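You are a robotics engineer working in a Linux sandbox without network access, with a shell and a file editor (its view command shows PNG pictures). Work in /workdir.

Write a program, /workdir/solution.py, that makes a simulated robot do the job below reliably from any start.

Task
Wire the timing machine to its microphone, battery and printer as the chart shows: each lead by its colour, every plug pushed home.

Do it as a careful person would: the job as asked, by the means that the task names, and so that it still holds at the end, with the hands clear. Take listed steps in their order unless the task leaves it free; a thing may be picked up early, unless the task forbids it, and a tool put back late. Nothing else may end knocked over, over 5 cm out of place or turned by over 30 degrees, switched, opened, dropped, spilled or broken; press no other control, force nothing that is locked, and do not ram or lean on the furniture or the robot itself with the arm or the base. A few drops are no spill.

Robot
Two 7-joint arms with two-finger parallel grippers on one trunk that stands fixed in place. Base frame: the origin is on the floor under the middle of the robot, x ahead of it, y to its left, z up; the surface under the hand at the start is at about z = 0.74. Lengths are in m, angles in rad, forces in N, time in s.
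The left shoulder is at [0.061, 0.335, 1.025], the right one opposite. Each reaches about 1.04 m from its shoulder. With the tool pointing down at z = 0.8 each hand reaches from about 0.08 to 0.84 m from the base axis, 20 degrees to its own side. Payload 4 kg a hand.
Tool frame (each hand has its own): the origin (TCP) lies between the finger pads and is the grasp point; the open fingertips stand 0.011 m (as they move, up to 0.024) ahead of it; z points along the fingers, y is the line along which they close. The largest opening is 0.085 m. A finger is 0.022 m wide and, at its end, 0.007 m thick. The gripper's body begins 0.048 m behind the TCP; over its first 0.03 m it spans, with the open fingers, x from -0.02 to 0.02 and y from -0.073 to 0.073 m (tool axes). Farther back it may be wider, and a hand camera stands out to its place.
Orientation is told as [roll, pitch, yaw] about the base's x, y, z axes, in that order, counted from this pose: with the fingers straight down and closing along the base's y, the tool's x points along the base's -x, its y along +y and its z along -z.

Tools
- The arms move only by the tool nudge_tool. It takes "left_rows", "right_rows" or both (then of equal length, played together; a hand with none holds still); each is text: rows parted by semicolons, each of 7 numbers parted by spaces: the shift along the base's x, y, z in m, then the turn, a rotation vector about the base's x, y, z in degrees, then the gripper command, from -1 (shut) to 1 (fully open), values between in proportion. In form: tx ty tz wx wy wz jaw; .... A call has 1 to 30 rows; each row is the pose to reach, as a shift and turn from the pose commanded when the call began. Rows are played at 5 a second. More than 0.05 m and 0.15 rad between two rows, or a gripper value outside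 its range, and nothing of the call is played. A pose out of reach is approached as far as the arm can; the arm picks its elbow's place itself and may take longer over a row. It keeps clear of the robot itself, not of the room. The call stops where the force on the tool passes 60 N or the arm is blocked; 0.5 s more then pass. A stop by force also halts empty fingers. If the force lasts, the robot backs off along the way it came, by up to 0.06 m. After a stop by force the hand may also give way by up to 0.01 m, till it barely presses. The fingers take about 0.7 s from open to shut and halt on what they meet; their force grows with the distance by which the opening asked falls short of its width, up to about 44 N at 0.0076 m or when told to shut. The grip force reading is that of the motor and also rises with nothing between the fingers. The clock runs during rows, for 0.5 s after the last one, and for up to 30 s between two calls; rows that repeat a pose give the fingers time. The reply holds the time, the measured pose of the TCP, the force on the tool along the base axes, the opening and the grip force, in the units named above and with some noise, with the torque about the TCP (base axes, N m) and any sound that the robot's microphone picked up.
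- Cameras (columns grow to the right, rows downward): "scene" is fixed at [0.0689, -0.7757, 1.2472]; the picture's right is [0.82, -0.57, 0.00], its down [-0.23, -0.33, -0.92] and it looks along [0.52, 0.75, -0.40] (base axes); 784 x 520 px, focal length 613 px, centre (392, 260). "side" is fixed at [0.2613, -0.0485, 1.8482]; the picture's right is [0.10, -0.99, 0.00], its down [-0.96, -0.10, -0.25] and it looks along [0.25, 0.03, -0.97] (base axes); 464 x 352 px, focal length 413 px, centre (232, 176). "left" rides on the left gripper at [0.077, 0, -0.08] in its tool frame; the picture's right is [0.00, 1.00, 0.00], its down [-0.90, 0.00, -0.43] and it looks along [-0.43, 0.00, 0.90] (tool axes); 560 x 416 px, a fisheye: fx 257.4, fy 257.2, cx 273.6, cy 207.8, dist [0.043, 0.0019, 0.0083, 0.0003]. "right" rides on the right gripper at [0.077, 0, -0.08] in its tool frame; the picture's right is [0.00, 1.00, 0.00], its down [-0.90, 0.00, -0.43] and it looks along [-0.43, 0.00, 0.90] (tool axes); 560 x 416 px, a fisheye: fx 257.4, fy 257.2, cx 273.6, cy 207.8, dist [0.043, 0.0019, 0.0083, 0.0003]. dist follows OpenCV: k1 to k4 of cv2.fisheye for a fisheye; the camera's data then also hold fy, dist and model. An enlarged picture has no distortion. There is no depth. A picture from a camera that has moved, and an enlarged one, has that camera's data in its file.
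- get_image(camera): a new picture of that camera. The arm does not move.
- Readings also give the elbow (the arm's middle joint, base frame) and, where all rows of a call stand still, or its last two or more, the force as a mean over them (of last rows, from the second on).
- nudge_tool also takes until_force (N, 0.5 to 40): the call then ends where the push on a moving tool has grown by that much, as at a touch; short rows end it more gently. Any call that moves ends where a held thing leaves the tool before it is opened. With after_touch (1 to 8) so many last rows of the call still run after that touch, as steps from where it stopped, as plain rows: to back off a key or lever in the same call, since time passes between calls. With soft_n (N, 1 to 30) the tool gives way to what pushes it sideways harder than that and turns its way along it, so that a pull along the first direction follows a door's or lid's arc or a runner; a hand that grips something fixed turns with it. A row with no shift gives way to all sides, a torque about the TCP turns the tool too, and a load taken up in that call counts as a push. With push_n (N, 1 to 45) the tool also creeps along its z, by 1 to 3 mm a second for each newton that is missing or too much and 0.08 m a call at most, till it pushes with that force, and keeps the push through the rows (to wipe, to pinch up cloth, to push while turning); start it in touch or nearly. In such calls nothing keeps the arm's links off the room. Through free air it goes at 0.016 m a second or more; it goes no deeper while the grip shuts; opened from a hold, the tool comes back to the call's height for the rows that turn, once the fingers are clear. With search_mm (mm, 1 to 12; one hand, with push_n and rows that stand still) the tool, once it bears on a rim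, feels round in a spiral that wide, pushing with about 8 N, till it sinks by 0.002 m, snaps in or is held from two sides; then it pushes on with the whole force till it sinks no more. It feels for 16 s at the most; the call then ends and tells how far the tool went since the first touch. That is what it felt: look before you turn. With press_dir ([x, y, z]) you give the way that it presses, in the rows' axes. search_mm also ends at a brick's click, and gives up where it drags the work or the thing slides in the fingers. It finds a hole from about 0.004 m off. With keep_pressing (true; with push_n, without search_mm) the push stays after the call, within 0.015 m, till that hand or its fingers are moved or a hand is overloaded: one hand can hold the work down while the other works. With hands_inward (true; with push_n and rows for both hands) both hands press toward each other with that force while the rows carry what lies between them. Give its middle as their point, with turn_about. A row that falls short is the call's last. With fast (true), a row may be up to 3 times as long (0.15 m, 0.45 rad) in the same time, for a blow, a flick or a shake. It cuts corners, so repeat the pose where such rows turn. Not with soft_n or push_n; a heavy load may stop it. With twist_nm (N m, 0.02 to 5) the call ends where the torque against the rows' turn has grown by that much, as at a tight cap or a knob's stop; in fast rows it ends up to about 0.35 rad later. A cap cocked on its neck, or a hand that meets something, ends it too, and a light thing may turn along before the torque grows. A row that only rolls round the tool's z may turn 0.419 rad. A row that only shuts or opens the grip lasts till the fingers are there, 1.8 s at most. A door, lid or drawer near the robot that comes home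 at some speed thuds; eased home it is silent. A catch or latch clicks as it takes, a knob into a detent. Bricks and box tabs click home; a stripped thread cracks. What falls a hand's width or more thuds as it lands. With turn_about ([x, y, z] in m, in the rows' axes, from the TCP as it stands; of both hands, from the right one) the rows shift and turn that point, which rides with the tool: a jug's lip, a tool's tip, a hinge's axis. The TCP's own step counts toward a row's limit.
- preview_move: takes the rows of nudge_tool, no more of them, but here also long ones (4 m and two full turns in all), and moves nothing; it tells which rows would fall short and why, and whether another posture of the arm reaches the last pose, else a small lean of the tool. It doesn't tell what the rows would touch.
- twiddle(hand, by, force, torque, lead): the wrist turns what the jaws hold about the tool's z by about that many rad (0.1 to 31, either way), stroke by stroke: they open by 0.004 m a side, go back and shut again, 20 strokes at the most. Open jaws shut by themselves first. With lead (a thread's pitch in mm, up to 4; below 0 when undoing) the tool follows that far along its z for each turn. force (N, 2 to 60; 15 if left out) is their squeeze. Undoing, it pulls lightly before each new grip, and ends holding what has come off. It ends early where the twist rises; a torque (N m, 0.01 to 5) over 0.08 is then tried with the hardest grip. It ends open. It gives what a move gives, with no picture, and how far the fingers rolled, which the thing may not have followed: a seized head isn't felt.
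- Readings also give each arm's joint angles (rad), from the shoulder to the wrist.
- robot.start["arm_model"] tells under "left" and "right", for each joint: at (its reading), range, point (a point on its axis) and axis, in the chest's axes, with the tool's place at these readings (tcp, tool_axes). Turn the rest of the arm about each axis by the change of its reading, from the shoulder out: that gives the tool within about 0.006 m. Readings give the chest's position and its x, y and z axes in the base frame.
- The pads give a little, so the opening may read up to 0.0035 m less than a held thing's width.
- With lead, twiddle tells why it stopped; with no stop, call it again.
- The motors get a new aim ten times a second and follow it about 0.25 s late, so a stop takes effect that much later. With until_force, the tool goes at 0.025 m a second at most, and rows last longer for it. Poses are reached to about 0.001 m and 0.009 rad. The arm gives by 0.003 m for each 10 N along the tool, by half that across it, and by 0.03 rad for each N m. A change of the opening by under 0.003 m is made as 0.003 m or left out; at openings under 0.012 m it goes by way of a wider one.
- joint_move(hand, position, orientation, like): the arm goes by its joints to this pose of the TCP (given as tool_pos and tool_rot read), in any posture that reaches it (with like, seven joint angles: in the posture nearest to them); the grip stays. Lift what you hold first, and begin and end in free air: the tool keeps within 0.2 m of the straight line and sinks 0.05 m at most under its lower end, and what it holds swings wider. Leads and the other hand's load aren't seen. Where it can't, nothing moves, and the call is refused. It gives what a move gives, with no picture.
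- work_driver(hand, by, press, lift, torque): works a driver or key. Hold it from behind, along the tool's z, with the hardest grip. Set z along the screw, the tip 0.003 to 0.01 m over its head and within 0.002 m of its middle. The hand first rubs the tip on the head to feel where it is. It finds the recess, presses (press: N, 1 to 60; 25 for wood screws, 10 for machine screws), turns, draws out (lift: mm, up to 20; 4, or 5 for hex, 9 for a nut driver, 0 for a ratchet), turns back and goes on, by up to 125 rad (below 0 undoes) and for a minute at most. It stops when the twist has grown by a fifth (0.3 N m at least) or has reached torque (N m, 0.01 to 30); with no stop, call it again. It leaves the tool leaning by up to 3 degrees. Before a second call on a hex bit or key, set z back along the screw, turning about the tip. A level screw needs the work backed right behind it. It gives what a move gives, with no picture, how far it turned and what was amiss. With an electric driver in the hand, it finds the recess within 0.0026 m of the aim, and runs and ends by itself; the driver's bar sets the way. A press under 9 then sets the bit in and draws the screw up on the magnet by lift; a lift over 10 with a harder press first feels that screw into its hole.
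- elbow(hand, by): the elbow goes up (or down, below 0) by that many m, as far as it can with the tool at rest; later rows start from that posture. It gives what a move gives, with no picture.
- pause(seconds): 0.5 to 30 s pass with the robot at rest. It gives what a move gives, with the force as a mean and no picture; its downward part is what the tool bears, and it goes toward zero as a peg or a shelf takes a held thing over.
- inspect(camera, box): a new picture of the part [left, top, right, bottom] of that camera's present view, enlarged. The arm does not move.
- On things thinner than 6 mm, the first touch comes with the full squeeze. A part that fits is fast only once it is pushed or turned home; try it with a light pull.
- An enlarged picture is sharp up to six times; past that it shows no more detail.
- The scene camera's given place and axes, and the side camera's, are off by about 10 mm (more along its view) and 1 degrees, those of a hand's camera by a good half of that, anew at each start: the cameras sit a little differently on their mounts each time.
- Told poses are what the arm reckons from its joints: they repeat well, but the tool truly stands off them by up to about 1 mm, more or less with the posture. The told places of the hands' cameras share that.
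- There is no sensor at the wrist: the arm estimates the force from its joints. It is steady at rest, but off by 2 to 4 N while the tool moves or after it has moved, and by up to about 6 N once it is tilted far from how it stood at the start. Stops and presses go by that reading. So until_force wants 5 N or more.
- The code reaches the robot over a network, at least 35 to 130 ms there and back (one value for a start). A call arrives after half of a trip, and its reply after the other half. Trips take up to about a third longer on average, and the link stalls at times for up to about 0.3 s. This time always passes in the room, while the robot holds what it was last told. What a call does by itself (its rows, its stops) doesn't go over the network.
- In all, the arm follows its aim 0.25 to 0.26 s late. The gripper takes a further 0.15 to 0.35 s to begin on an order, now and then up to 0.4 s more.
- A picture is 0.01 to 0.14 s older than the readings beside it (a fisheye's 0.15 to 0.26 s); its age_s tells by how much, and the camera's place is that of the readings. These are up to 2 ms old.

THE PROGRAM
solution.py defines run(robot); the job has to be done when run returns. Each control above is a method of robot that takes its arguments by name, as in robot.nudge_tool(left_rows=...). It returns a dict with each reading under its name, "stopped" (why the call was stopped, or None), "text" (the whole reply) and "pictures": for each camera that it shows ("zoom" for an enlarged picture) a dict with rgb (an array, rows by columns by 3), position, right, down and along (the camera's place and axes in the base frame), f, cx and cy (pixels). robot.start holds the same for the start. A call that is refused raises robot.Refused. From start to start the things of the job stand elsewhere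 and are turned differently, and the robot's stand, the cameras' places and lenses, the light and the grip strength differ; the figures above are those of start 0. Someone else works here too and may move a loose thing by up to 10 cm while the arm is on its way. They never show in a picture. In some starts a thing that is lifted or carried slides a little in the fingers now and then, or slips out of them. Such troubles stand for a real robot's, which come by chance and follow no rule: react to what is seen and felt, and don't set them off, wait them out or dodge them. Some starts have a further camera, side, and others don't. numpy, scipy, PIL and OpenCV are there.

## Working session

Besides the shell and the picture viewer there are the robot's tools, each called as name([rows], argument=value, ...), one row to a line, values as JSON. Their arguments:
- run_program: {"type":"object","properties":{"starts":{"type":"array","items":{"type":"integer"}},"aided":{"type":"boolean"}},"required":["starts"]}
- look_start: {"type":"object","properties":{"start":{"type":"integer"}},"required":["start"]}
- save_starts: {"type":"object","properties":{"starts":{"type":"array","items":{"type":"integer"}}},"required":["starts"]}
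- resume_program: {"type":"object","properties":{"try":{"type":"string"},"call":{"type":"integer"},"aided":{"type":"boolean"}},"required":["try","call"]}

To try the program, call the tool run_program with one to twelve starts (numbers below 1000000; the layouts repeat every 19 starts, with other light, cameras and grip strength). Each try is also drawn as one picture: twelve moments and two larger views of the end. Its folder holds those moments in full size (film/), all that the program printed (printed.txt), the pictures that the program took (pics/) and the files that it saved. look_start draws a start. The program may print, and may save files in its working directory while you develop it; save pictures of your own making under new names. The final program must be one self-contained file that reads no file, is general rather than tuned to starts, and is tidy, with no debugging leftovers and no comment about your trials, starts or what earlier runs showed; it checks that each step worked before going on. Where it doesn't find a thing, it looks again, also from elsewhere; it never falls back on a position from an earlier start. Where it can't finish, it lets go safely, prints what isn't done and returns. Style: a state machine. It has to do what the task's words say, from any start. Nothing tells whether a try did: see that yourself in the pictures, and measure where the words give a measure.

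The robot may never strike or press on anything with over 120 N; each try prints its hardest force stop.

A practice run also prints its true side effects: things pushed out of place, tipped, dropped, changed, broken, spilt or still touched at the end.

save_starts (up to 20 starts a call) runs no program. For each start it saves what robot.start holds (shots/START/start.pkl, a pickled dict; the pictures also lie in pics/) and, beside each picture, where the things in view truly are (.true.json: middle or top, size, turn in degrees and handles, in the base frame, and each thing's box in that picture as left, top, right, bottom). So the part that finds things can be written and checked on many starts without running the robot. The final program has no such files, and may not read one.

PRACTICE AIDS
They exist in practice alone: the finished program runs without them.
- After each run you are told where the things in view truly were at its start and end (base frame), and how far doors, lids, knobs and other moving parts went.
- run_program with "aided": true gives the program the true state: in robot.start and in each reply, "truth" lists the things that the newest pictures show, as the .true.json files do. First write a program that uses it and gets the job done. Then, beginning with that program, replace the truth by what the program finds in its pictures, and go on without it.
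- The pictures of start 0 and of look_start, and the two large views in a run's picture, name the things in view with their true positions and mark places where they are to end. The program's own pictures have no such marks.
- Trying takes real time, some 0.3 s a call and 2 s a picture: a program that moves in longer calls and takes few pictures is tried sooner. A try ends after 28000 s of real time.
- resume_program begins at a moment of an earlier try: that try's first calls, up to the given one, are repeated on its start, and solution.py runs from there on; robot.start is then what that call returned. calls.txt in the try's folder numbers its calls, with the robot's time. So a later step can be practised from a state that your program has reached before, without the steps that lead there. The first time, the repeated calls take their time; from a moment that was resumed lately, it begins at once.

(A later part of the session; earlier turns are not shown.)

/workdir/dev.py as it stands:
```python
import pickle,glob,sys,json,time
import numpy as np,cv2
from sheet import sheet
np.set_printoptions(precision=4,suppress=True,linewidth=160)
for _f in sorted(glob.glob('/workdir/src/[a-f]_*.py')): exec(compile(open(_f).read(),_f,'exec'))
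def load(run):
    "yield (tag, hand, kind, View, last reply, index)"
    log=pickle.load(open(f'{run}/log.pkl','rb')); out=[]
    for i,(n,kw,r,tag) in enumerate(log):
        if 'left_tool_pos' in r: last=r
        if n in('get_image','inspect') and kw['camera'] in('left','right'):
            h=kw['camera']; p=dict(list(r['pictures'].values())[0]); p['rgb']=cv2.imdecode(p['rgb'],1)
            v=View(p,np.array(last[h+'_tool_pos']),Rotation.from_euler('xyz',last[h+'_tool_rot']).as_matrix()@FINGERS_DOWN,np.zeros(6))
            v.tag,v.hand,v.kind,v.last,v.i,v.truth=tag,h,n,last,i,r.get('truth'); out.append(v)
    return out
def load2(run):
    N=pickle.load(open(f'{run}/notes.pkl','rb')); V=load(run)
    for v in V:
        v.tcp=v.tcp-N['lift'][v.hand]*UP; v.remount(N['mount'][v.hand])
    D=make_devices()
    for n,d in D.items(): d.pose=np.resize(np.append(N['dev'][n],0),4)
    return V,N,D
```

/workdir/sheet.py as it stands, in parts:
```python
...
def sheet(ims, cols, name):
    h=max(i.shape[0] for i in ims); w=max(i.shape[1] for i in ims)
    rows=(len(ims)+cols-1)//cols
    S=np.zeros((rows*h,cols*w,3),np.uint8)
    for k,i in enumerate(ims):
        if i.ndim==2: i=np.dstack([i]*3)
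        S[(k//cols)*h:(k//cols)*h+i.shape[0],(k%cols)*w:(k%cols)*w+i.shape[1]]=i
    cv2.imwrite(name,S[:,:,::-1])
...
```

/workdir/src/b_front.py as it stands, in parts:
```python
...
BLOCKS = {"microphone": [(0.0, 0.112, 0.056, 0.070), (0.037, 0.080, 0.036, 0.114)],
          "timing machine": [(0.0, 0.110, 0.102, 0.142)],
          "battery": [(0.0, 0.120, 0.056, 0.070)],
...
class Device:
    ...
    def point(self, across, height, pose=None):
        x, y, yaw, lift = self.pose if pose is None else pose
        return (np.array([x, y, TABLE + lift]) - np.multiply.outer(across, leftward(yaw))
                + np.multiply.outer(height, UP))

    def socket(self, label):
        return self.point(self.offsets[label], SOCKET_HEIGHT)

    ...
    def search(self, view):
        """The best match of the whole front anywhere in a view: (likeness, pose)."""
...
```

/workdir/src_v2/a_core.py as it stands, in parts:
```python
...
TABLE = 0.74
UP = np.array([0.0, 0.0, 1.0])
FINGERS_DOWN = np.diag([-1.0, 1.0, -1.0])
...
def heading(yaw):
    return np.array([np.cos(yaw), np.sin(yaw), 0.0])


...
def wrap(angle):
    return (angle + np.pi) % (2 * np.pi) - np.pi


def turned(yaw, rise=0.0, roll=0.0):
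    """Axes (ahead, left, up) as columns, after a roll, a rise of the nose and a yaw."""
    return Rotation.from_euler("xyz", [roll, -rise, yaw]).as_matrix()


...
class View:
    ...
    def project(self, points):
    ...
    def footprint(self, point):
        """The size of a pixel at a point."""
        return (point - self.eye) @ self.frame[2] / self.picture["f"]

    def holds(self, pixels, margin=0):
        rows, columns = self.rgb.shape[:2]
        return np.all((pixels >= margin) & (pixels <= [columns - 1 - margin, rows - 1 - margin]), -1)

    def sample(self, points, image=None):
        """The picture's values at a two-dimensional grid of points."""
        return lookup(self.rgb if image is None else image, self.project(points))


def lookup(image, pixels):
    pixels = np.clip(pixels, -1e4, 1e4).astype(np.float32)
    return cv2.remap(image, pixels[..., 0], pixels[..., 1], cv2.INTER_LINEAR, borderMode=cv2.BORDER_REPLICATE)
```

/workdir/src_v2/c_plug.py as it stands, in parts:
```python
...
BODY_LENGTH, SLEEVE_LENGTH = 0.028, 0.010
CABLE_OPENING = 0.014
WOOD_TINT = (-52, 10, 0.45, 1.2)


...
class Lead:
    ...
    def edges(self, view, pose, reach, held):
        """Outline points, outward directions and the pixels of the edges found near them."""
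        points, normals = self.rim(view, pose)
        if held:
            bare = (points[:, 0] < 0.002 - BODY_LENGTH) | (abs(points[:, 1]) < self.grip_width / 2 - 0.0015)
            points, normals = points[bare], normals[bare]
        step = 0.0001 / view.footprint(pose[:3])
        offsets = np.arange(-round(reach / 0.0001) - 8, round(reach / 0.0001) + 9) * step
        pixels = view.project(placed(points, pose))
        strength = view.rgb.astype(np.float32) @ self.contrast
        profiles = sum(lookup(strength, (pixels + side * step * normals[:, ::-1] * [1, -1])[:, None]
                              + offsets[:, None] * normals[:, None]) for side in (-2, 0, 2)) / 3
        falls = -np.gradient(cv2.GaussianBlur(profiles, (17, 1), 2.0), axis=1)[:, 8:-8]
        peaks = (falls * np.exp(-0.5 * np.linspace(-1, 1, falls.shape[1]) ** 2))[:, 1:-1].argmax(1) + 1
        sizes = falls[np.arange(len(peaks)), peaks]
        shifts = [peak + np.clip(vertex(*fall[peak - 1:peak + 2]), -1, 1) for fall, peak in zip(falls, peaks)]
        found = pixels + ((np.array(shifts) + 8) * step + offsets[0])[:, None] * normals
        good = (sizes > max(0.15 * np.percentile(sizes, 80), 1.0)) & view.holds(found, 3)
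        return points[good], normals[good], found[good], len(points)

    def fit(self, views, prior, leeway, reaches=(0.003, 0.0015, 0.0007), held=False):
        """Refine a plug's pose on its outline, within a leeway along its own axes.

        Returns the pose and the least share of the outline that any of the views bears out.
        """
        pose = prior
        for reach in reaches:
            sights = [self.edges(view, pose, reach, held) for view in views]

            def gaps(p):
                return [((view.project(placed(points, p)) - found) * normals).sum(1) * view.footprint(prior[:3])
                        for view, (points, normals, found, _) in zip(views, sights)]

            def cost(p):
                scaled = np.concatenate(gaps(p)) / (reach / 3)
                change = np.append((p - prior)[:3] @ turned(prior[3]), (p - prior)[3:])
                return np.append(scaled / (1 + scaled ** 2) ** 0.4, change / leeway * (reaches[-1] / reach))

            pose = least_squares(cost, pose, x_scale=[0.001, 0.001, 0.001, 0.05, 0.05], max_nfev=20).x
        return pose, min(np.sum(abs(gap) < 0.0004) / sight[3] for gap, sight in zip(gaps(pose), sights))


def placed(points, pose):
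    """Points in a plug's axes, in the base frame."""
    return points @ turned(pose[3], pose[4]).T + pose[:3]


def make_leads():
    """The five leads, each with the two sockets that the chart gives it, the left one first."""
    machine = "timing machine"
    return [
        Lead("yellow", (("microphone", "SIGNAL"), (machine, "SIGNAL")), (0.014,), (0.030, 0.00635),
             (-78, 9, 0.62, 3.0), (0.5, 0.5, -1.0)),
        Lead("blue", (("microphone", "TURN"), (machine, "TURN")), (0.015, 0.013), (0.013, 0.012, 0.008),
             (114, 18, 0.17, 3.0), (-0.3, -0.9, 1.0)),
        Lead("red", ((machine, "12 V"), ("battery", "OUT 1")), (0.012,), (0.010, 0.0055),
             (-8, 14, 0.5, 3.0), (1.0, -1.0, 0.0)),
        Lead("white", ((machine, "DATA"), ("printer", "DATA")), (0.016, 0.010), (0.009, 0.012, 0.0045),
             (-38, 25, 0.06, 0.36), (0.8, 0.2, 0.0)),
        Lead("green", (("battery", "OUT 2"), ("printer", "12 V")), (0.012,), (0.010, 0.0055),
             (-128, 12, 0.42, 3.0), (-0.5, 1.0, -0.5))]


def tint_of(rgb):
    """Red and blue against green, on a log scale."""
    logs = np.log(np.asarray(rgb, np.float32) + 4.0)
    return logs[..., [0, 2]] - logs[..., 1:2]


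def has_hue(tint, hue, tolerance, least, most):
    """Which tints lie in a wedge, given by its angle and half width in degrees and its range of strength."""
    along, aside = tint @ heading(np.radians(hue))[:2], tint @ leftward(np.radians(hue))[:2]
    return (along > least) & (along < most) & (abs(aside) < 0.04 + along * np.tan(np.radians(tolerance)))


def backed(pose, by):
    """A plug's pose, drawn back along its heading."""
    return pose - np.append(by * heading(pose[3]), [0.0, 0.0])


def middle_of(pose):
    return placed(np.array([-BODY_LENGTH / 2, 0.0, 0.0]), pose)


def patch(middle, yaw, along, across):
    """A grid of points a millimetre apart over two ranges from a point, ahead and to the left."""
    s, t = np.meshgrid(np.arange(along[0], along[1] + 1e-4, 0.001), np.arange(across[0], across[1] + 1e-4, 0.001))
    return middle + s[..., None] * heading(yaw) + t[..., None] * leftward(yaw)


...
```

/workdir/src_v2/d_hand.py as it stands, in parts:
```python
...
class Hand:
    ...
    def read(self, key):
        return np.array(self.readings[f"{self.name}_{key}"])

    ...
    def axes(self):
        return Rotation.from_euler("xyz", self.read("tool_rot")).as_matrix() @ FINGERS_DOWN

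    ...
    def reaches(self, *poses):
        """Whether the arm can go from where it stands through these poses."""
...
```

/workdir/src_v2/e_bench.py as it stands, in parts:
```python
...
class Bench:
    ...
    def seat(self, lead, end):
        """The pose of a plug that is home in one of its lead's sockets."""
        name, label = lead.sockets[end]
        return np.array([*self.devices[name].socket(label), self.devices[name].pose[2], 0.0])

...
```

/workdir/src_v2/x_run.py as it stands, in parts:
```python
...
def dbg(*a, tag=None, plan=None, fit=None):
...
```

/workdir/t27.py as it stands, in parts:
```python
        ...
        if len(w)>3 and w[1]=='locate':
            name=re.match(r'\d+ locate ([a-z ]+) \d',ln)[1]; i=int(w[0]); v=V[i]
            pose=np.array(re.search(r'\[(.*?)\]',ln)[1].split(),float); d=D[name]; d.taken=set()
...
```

View /workdir/v/a.png

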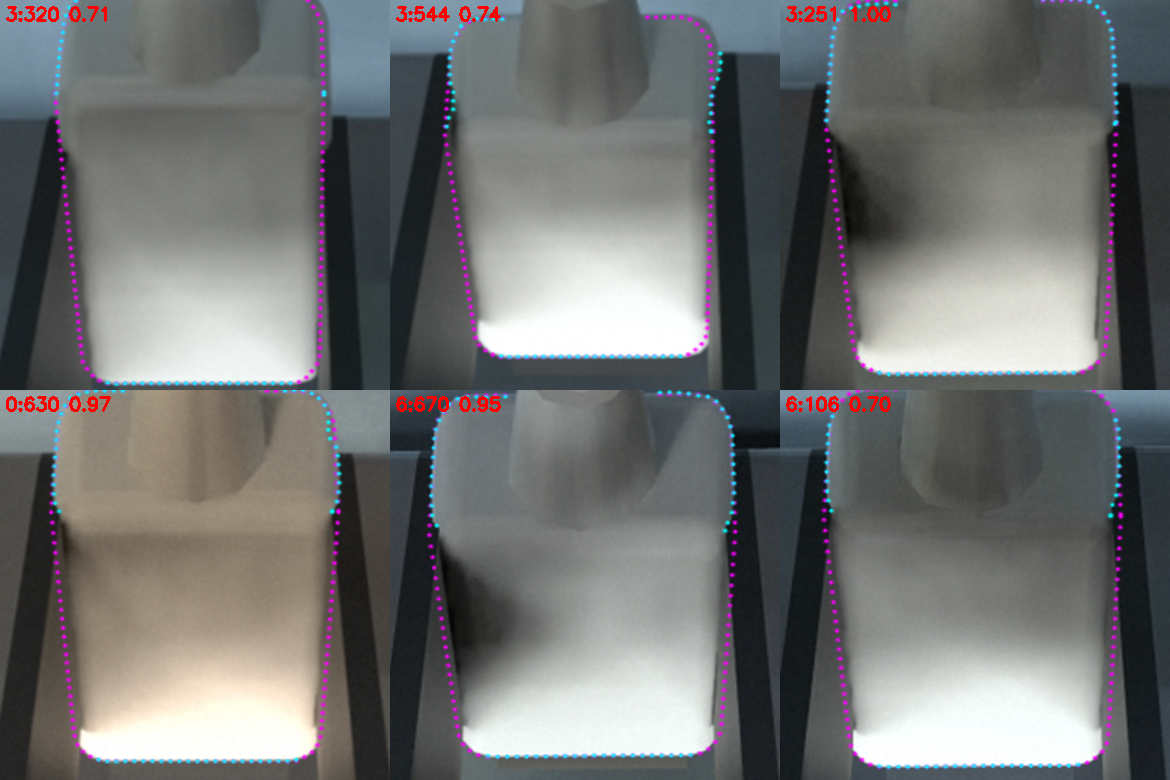

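```bash
cd /workdir; python - <<'E'
p='/workdir/src/c_plug.py'; s=open(p).read()
old=s[s.index("        strength = view.rgb.astype"):s.index("        peaks = (falls")]
new='''        logs = np.log(view.rgb + np.float32(LOGOFF))
        profiles = sum(lookup(logs, (pixels + side * step * normals[:, ::-1] * [1, -1])[:, None]
                              + offsets[:, None] * normals[:, None]) for side in (-2, 0, 2)) / 3
        slopes = -np.gradient(cv2.GaussianBlur(profiles, (17, 1), 2.0), axis=1)[:, 8:-8]
        falls = np.linalg.norm(np.maximum(slopes @ self.contrast.reshape(-1, 3).T, 0.0), axis=-1)
'''
s=s.replace(old,new).replace("np.percentile(sizes, 80), 1.0))","np.percentile(sizes, 80), MINFALL))")
s=s.replace("CABLE_OPENING = 0.014\n","CABLE_OPENING = 0.014\nLOGOFF, MINFALL = 30, 0.006\n")
old=s[s.index("    def fit(self, views"):s.index("def placed(")]
new='''    def fit(self, view, prior, leeway, reaches=(0.003, 0.0015, 0.0007), held=False):
        """Refine a plug's pose on its outline, within a leeway along its own axes.

        Returns the pose and the share of the outline that the view bears out.
        """
        pose = prior
        for reach in reaches:
            points, normals, found, count = self.edges(view, pose, reach, held)

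            def gaps(p):
                return ((view.project(placed(points, p)) - found) * normals).sum(1) * view.footprint(prior[:3])

            def cost(p):
                scaled = gaps(p) / (reach / 3)
                change = np.append((p - prior)[:3] @ turned(prior[3]), (p - prior)[3:])
                return np.append(scaled / (1 + scaled ** 2) ** 0.4, change / leeway * (reaches[-1] / reach))

            pose = least_squares(cost, pose, x_scale=[0.001, 0.001, 0.001, 0.05, 0.05], max_nfev=20).x
        return pose, np.sum(abs(gaps(pose)) < 0.0004) / count


'''
s=s.replace(old,new)
open(p,'w').write(s)
E
cat > t28.py <<'E'
import dev
from dev import *
L={l.colour:l for l in make_leads()}
data=[]
for s in (0,1,3,6):
    run=f'runs/010_start{s}'; V,N,D=load2(run); V={v.i:v for v in V}
    for f in N['fits']:
        if f[0]!='fit' or f[2] not in('closed','aim plug','two views'): continue
        v=V[f[1]]; v.tcp,v.axes,v.eye,v.frame=f[4:8]; l=L[f[8]]; p=f[9].copy(); held=f[10]
        if not held: p[2]=TABLE+l.thickness/2
        c=[t for t in v.truth if t['name']==l.colour+' plug']
        if c: data.append((f[2],l,v,p,held,min(c,key=lambda t:np.linalg.norm(np.array(t['centre'])-v.tcp))))
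def ev(cols):
  for c in cols:
    o=[]
    for kind in ('two views','closed','aim plug'):
        A=[]
        for k,l,v,p,held,t in data:
            if k!=kind or l.colour!=c: continue
            q,sh=l.fit(v,p,np.array([0.003,0.002,0.003,0.003 if held else 0.1,0.2]),held=held)
            e=(placed(np.array([(l.tip_length-0.038)/2,0,0]),q)-t['centre'])@turned(p[3])*1000
            A.append([e[0],e[2],np.degrees(q[4])-(t['tilt']-90),sh])
        A=np.array(A); o.append('x%5.1f±%.1f z%5.1f±%.1f p%5.1f±%.1f s%.2f'%(A[:,0].mean(),A[:,0].std(),A[:,1].mean(),A[:,1].std(),A[:,2].mean(),A[:,2].std(),A[:,3].min()))
    print('%-6s'%c,' | '.join(o),flush=True)
for off in (30,100):
    dev.LOGOFF=off; dev.MINFALL=0.006*80/(50+off); print(off)
    for k in (0.15,0.4):
        L['white'].contrast=np.array([[1,0,-1],[k,k,0]],np.float32); ev(['white'])
    ev(['yellow','blue','red','green'])
E
python t28.py
```

```text
30
white  x  0.0±0.7 z  0.1±0.3 p -0.0±0.3 s1.00 | x -0.3±0.6 z  0.4±0.4 p  0.6±1.4 s0.89 | x -0.3±0.5 z  0.1±0.5 p -0.0±0.3 s0.90
white  x  0.0±0.7 z  0.1±0.3 p -0.0±0.3 s1.00 | x -0.3±0.5 z  0.3±0.4 p  0.1±0.4 s0.87 | x -0.4±0.5 z -0.1±0.9 p  1.1±3.5 s0.60
yellow x  0.3±0.6 z  0.1±0.3 p  0.6±0.4 s0.99 | x -1.4±0.8 z  0.7±0.5 p -0.7±0.4 s0.98 | x -1.1±0.4 z  0.4±0.3 p -1.1±0.3 s1.00
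blue   x  1.3±0.3 z -0.9±0.3 p  1.6±0.5 s1.00 | x  1.2±0.6 z -1.2±0.2 p  1.3±1.0 s0.94 | x  1.3±0.3 z -1.0±0.2 p  1.1±0.2 s0.95
red    x  0.7±0.4 z -0.9±0.3 p  1.2±0.3 s0.99 | x -1.3±0.5 z  0.5±0.4 p -0.4±0.4 s0.91 | x -0.8±0.6 z  0.6±0.6 p -0.5±0.5 s1.00
green  x  1.5±0.4 z -1.4±0.4 p  1.4±0.4 s1.00 | x -0.6±0.8 z -0.0±0.4 p -0.2±0.4 s0.94 | x -0.2±0.5 z  0.3±0.5 p -0.1±0.2 s1.00
100
white  x  0.1±0.7 z  0.0±0.2 p  0.0±0.3 s1.00 | x -0.3±0.5 z  0.4±0.4 p  0.6±1.4 s0.89 | x -0.2±0.5 z  0.0±0.5 p  0.0±0.3 s0.85
white  x  0.1±0.7 z  0.0±0.3 p -0.0±0.3 s1.00 | x -0.3±0.5 z  0.3±0.4 p  0.1±0.4 s0.87 | x -0.4±0.5 z  0.1±0.5 p -0.0±0.4 s0.69
yellow x  0.2±0.6 z  0.2±0.3 p  0.5±0.4 s0.99 | x -1.1±0.8 z  0.6±0.5 p -0.5±0.4 s1.00 | x -0.9±0.4 z  0.3±0.3 p -0.7±0.2 s1.00
blue   x  1.2±0.3 z -0.8±0.3 p  1.1±0.2 s1.00 | x  0.9±0.5 z -1.0±0.2 p  0.6±0.4 s0.89 | x  1.0±0.3 z -0.9±0.2 p  0.9±0.2 s0.92
red    x  0.6±0.4 z -0.8±0.3 p  1.2±0.3 s1.00 | x -1.1±0.5 z  0.4±0.4 p -0.3±0.4 s0.91 | x -0.8±0.5 z  0.5±0.6 p -0.4±0.4 s1.00
green  x  1.2±0.4 z -1.2±0.3 p  1.1±0.4 s1.00 | x -0.4±0.8 z -0.1±0.3 p -0.1±0.3 s0.97 | x -0.0±0.5 z  0.1±0.5 p  0.0±0.3 s1.00
```

```bash
cd /workdir; python - <<'E'
p='/workdir/src/c_plug.py'; s=open(p).read()
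s=s.replace("LOGOFF, MINFALL = 30, 0.006\n","").replace("np.float32(LOGOFF)","np.float32(100)").replace("MINFALL","0.003")
s=s.replace("(-38, 25, 0.06, 0.36), (0.8, 0.2, 0.0))","(-38, 25, 0.06, 0.36), ((1.0, 0.0, -1.0), (0.22, 0.22, 0.0)))")
open(p,'w').write(s)
E
cat > t25.py <<'E'
from dev import *
ims=[]
def box(u0,u1,d0,d1,z0,z1): return [(u,d,z) for u in(u0,u1) for d in(d0,d1) for z in(z0,z1)]
B=[box(-.036,.036,.034,.078,.096,.104),box(.020,.028,.048,.064,.104,.114),box(-.028,-.020,.048,.064,.104,.114),box(-.056,.056,0,.112,0,.07)]
E=[(0,1),(0,2),(0,4),(1,3),(1,5),(2,3),(2,6),(3,7),(4,5),(4,6),(5,7),(6,7)]
for run in ['runs/010_start3','runs/010_start0','runs/010_start1','runs/010_start6']:
    V,N,D=load2(run); d=D['microphone']
    import re
    ln=[l for l in open(run+'/dbg.txt') if 'locate microphone' in l][0]; d.pose=np.array(re.search(r'\[(.*?)\]',ln)[1].split(),float)*[1,1,1,0]
    last=[int(l.split()[0]) for l in open(run+'/dbg.txt') if re.search('== PUSH (yellow|blue) 0',l)][0]
    top=d.point(0.0,0.10)+0.058*heading(d.pose[2]); c=[]
    for v in V:
        P=np.array([top+[i*.035,j*.045,k] for i in(-1,1) for j in(-1,1) for k in (-.012,.015)])
        px=v.project(P)
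        if v.i<last and v.holds(px,-30).all() and (top-v.eye)@v.frame[2]>0.05: c.append(((v.eye-top)[0],v,px))
    c.sort(key=lambda a:-a[0]); print(run,[(v.i,(v.eye-top).round(2).tolist()) for f,v,_ in c[:4]])
    for f,v,px in c[:2]:
        lo=px.min(0).astype(int).clip(0); hi=px.max(0).astype(int)
        im=v.rgb[lo[1]:hi[1],lo[0]:hi[0]]; s=400/max(im.shape[:2]); im=cv2.resize(im,None,fx=s,fy=s,interpolation=cv2.INTER_CUBIC)
        for b in B:
            q=(v.project(np.array([d.point(u,z)+e*heading(d.pose[2]) for u,e,z in b]))-lo+0.5)*s-0.5
            for i,j in E: cv2.line(im,tuple(q[i].astype(int)),tuple(q[j].astype(int)),(0,255,0),1)
        ims.append(im)
sheet(ims[:6],3,'v/a.png')
E
python t25.py
```

```text
runs/010_start3 [(8, [-0.34, -0.09, 0.16])]
runs/010_start0 [(8, [-0.34, 0.07, 0.15]), (6, [-0.37, -0.11, 0.14])]
runs/010_start1 [(8, [-0.28, -0.04, 0.14])]
runs/010_start6 [(8, [-0.25, 0.11, 0.16]), (6, [-0.27, -0.07, 0.15])]
```

View /workdir/v/a.png

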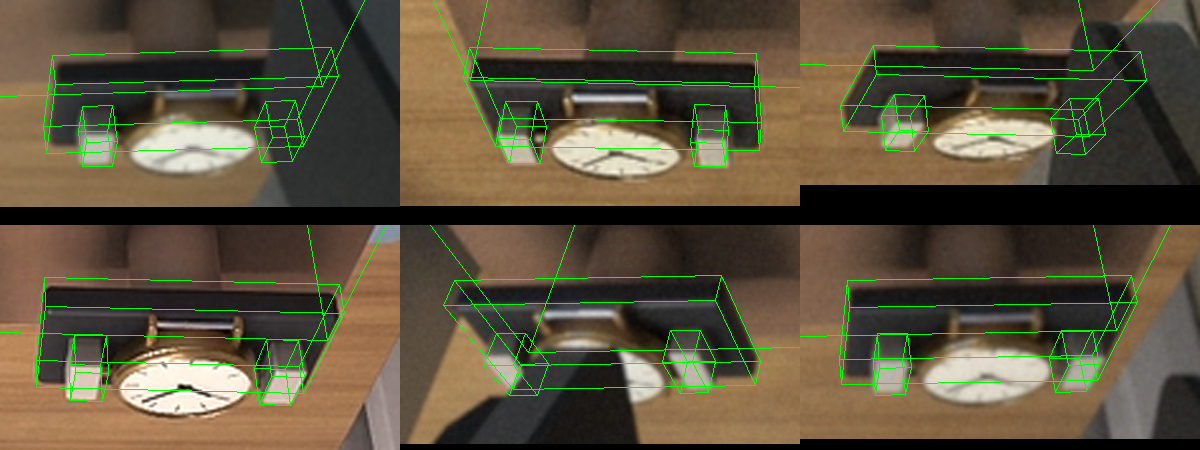

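```bash
cd /workdir; cat > t30.py <<'E'
from dev import *
def twist(side,tcp,axes,out=50):
    span=tcp-0.31*axes[:,2]-np.array([0.061,0.335*side,1.025]); length=np.linalg.norm(span); along=span/length
    yaw=np.arctan2(along[1],along[0]); R=turned(yaw,np.arcsin(along[2]),-side*np.radians(out))
    bend=np.arccos(np.clip((length**2+0.314**2-0.42**2)/(2*length*0.314),-1,1))
    f=R@[np.cos(bend),0,-np.sin(bend)]
    return np.arctan2(-side*f@axes[:,1],f@axes[:,0]),length,np.degrees(np.arccos(f@axes[:,2]))
st=pickle.load(open('shots/0/start.pkl','rb')); print([np.round(j['range'],2).tolist() for j in st['arm_model']['left']['joints']] if 'joints' in st['arm_model']['left'] else st['arm_model']['left'].keys())
A=[]
for s in (0,1,3,6):
    log=pickle.load(open(f'runs/010_start{s}/log.pkl','rb'))
    for i,(n,kw,r,tag) in enumerate(log):
        for h,side in(('left',1),('right',-1)):
            if h+'_rows' in kw and i>6:
                ax=Rotation.from_euler('xyz',r[h+'_tool_rot']).as_matrix()@FINGERS_DOWN; q=r[h+'_joint angles']
                t,l,b=twist(side,np.array(r[h+'_tool_pos']),ax); A.append((t,q[6],wrap(t-q[6]),l,b,np.degrees(q[5]),np.degrees(r[h+'_tool_rot'][2])*side))
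A=np.array(A); print(np.percentile(A[:,2],[1,10,50,90,99]))
for lo in np.arange(-1.5,3.5,0.5):
    m=(A[:,0]>lo)&(A[:,0]<=lo+.5)
    if m.any(): print(lo,m.sum(),np.percentile(A[m,2],[5,50,95]).round(2),A[m,1].min(),A[m,1].max())
print(np.percentile(A[:,4],[0,1,50,99,100]),np.percentile(A[:,5],[0,1,50,99,100]),np.percentile(A[:,4]-A[:,5],[1,50,99]))
E
python t30.py
```

```text
dict_keys(['at', 'range', 'point', 'axis', 'slides', 'tcp', 'tool_axes'])Traceback (most recent call last):
  File "/workdir/t30.py", line 15, in <module>
    ax=Rotation.from_euler('xyz',r[h+'_tool_rot']).as_matrix()@FINGERS_DOWN; q=r[h+'_joint angles']
                                 ~^^^^^^^^^^^^^^^
KeyError: 'right_tool_rot'
```

```bash
cd /workdir; sed -i "s/if h+'_rows' in kw and i>6:/if h+'_rows' in kw and i>6 and n=='nudge_tool':/; s/^st=pickle.*/st=pickle.load(open('shots\/0\/start.pkl','rb')); print(np.round(st['arm_model']['left']['range'],2).tolist())/" t30.py; python t30.py
```

```text
[[-3.05, 3.05], [-2.2, 2.2], [-3.05, 3.05], [0.03, 2.53], [-3.05, 3.05], [-2.04, 2.04], [-3.05, 3.05]]
[-0.1817 -0.0455  0.0077  0.1434  0.4302]
-0.5 9 [-0.13 -0.11 -0.08] -0.063 0.033
0.0 14 [-0.23 -0.09 -0.07] 0.061 0.817
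0.5 107 [-0.15 -0.03  0.06] 0.515 1.164
1.0 368 [-0.11 -0.01  0.04] 1.019 1.742
1.5 1086 [-0.07 -0.    0.04] 1.384 2.084
2.0 474 [-0.07  0.04  0.14] 1.745 2.494
2.5 430 [0.04 0.14 0.42] 2.149 2.981
3.0 60 [0.09 0.12 0.3 ] 2.592 3.011
[ 22.9466  31.4657  65.1797 101.3681 119.3156] [ 25.7831  30.997   65.6037 104.3041 116.8261] [-40.6245  -0.9669  19.6868]
```

```bash
cd /workdir; cat > t31.py <<'E'
from dev import *
import re
L={l.colour:l for l in make_leads()}
NM={'microphone':'microphone stand','timing machine':'timing machine','battery':'battery pack','printer':'printer'}
for s in (0,1,3,6):
    run=f'runs/010_start{s}'; V,N,D=load2(run); V={v.i:v for v in V}; snap=None; out=[]; T={}
    log=pickle.load(open(run+'/log.pkl','rb')); snaps=[i for i,e in enumerate(log) if 'snap' in str(e[2].get('heard'))]; prev=0
    for ln in open(run+'/dbg.txt'):
        w=ln.split()
        if len(w)>3 and w[1]=='locate':
            name=re.match(r'\d+ locate ([a-z ]+) \d',ln)[1]; D[name].pose=np.array(re.search(r'\[(.*?)\]',ln)[1].split(),float)*[1,1,1,0]
        if len(w)>3 and w[1]=='examine':
            i=int(w[0]); v=V[i]; l=L[w[2]]; name,label=l.sockets[int(w[3])]; d=D[name]; seat=np.array([*d.socket(label),d.pose[2],0])
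            plug,sh=max((l.fit(v,backed(seat,g),np.array([0.003,0.0005,0.0002,0.04,0.03])) for g in np.arange(0,l.tip_length,0.003)),key=lambda f:f[1])
            c=[t for t in v.truth if t['name']==l.colour+' plug']; t=min(c,key=lambda t:np.linalg.norm(np.array(t['centre'])-seat[:3])) if c else None
            e=(np.array(t['centre'])-placed(np.array([(l.tip_length-0.038)/2,0,0]),seat))@turned(seat[3])*1000 if t else np.array([99,99,99])
            top=patch(middle_of(plug)+l.thickness/2*UP,plug[3],(-0.008,0.008),(-0.002,0.002)); tint=np.median(tint_of(v.sample(top)),(0,1))-N['tint'][v.hand]
            if any(prev<k<i for k in snaps) or sh<0.8 or abs(e[2])>3: out.append('%d %s%s %s gap %.1f true %.1f z%.0f sh %.2f %s'%(i,l.colour[0],w[3],'SNAP' if any(prev<k<i for k in snaps) else '',-(plug-seat)[:3]@heading(seat[3])*1000,-e[0],e[2],sh,'hue' if has_hue(tint,*l.tint) else ''))
            prev=i
    print(s,' | '.join(out))
E
python t31.py
```

```text
0 248 y0 SNAP gap -0.1 true 0.7 z0 sh 1.00 hue | 405 b1 SNAP gap -0.5 true -0.9 z0 sh 1.00 hue | 495 r1 SNAP gap -0.2 true -0.6 z-1 sh 1.00 hue | 671 w1 SNAP gap 2.5 true 1.5 z-1 sh 1.00 hue | 749 g0 SNAP gap -0.7 true -0.2 z0 sh 1.00 hue | 789 g1 SNAP gap -1.2 true -1.0 z0 sh 1.00 hue | 915 w0  gap 6.5 true 124.6 z-35 sh 0.23 hue
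1 134 y1 SNAP gap -0.9 true 0.3 z0 sh 1.00 hue | 463 r1 SNAP gap -0.7 true -0.2 z0 sh 1.00 hue | 548 r0  gap 15.1 true 4.4 z-12 sh 0.43 hue | 624 w0  gap 2.2 true 5.4 z-9 sh 0.46 hue | 639 w0  gap 2.4 true 5.4 z-9 sh 0.47 hue | 654 w0  gap 2.1 true 5.3 z-9 sh 0.49 hue | 669 w0  gap 3.1 true 6.5 z-9 sh 0.48 hue | 714 w1 SNAP gap 0.6 true 0.1 z0 sh 1.00 hue | 993 w0  gap 6.1 true 17.0 z-34 sh 0.18 hue
3 223 g1 SNAP gap -0.4 true -0.1 z-1 sh 1.00 hue | 293 w0 SNAP gap 1.2 true 0.8 z-1 sh 0.98 hue | 333 w1  gap 0.8 true 11.0 z-33 sh 0.32 hue | 593 w1 SNAP gap 0.8 true 0.2 z-1 sh 1.00 hue | 695 b0  gap 6.0 true 5.1 z0 sh 0.76 hue | 871 b1 SNAP gap 0.1 true 0.1 z-1 sh 0.98 hue | 981 y1 SNAP gap -0.8 true -0.9 z0 sh 1.00 hue
6 422 y1 SNAP gap -0.3 true 0.4 z0 sh 1.00 hue | 470 y0 SNAP gap 0.4 true 1.1 z0 sh 1.00 hue | 509 b1 SNAP gap -1.3 true -1.6 z0 sh 1.00 hue | 548 r0 SNAP gap -0.4 true 0.3 z0 sh 1.00 hue | 592 r1 SNAP gap 0.1 true 0.0 z-1 sh 1.00 hue | 802 b0 SNAP gap -1.2 true -0.9 z0 sh 0.95 hue | 914 b0  gap -0.3 true 0.2 z0 sh 0.80 hue
```

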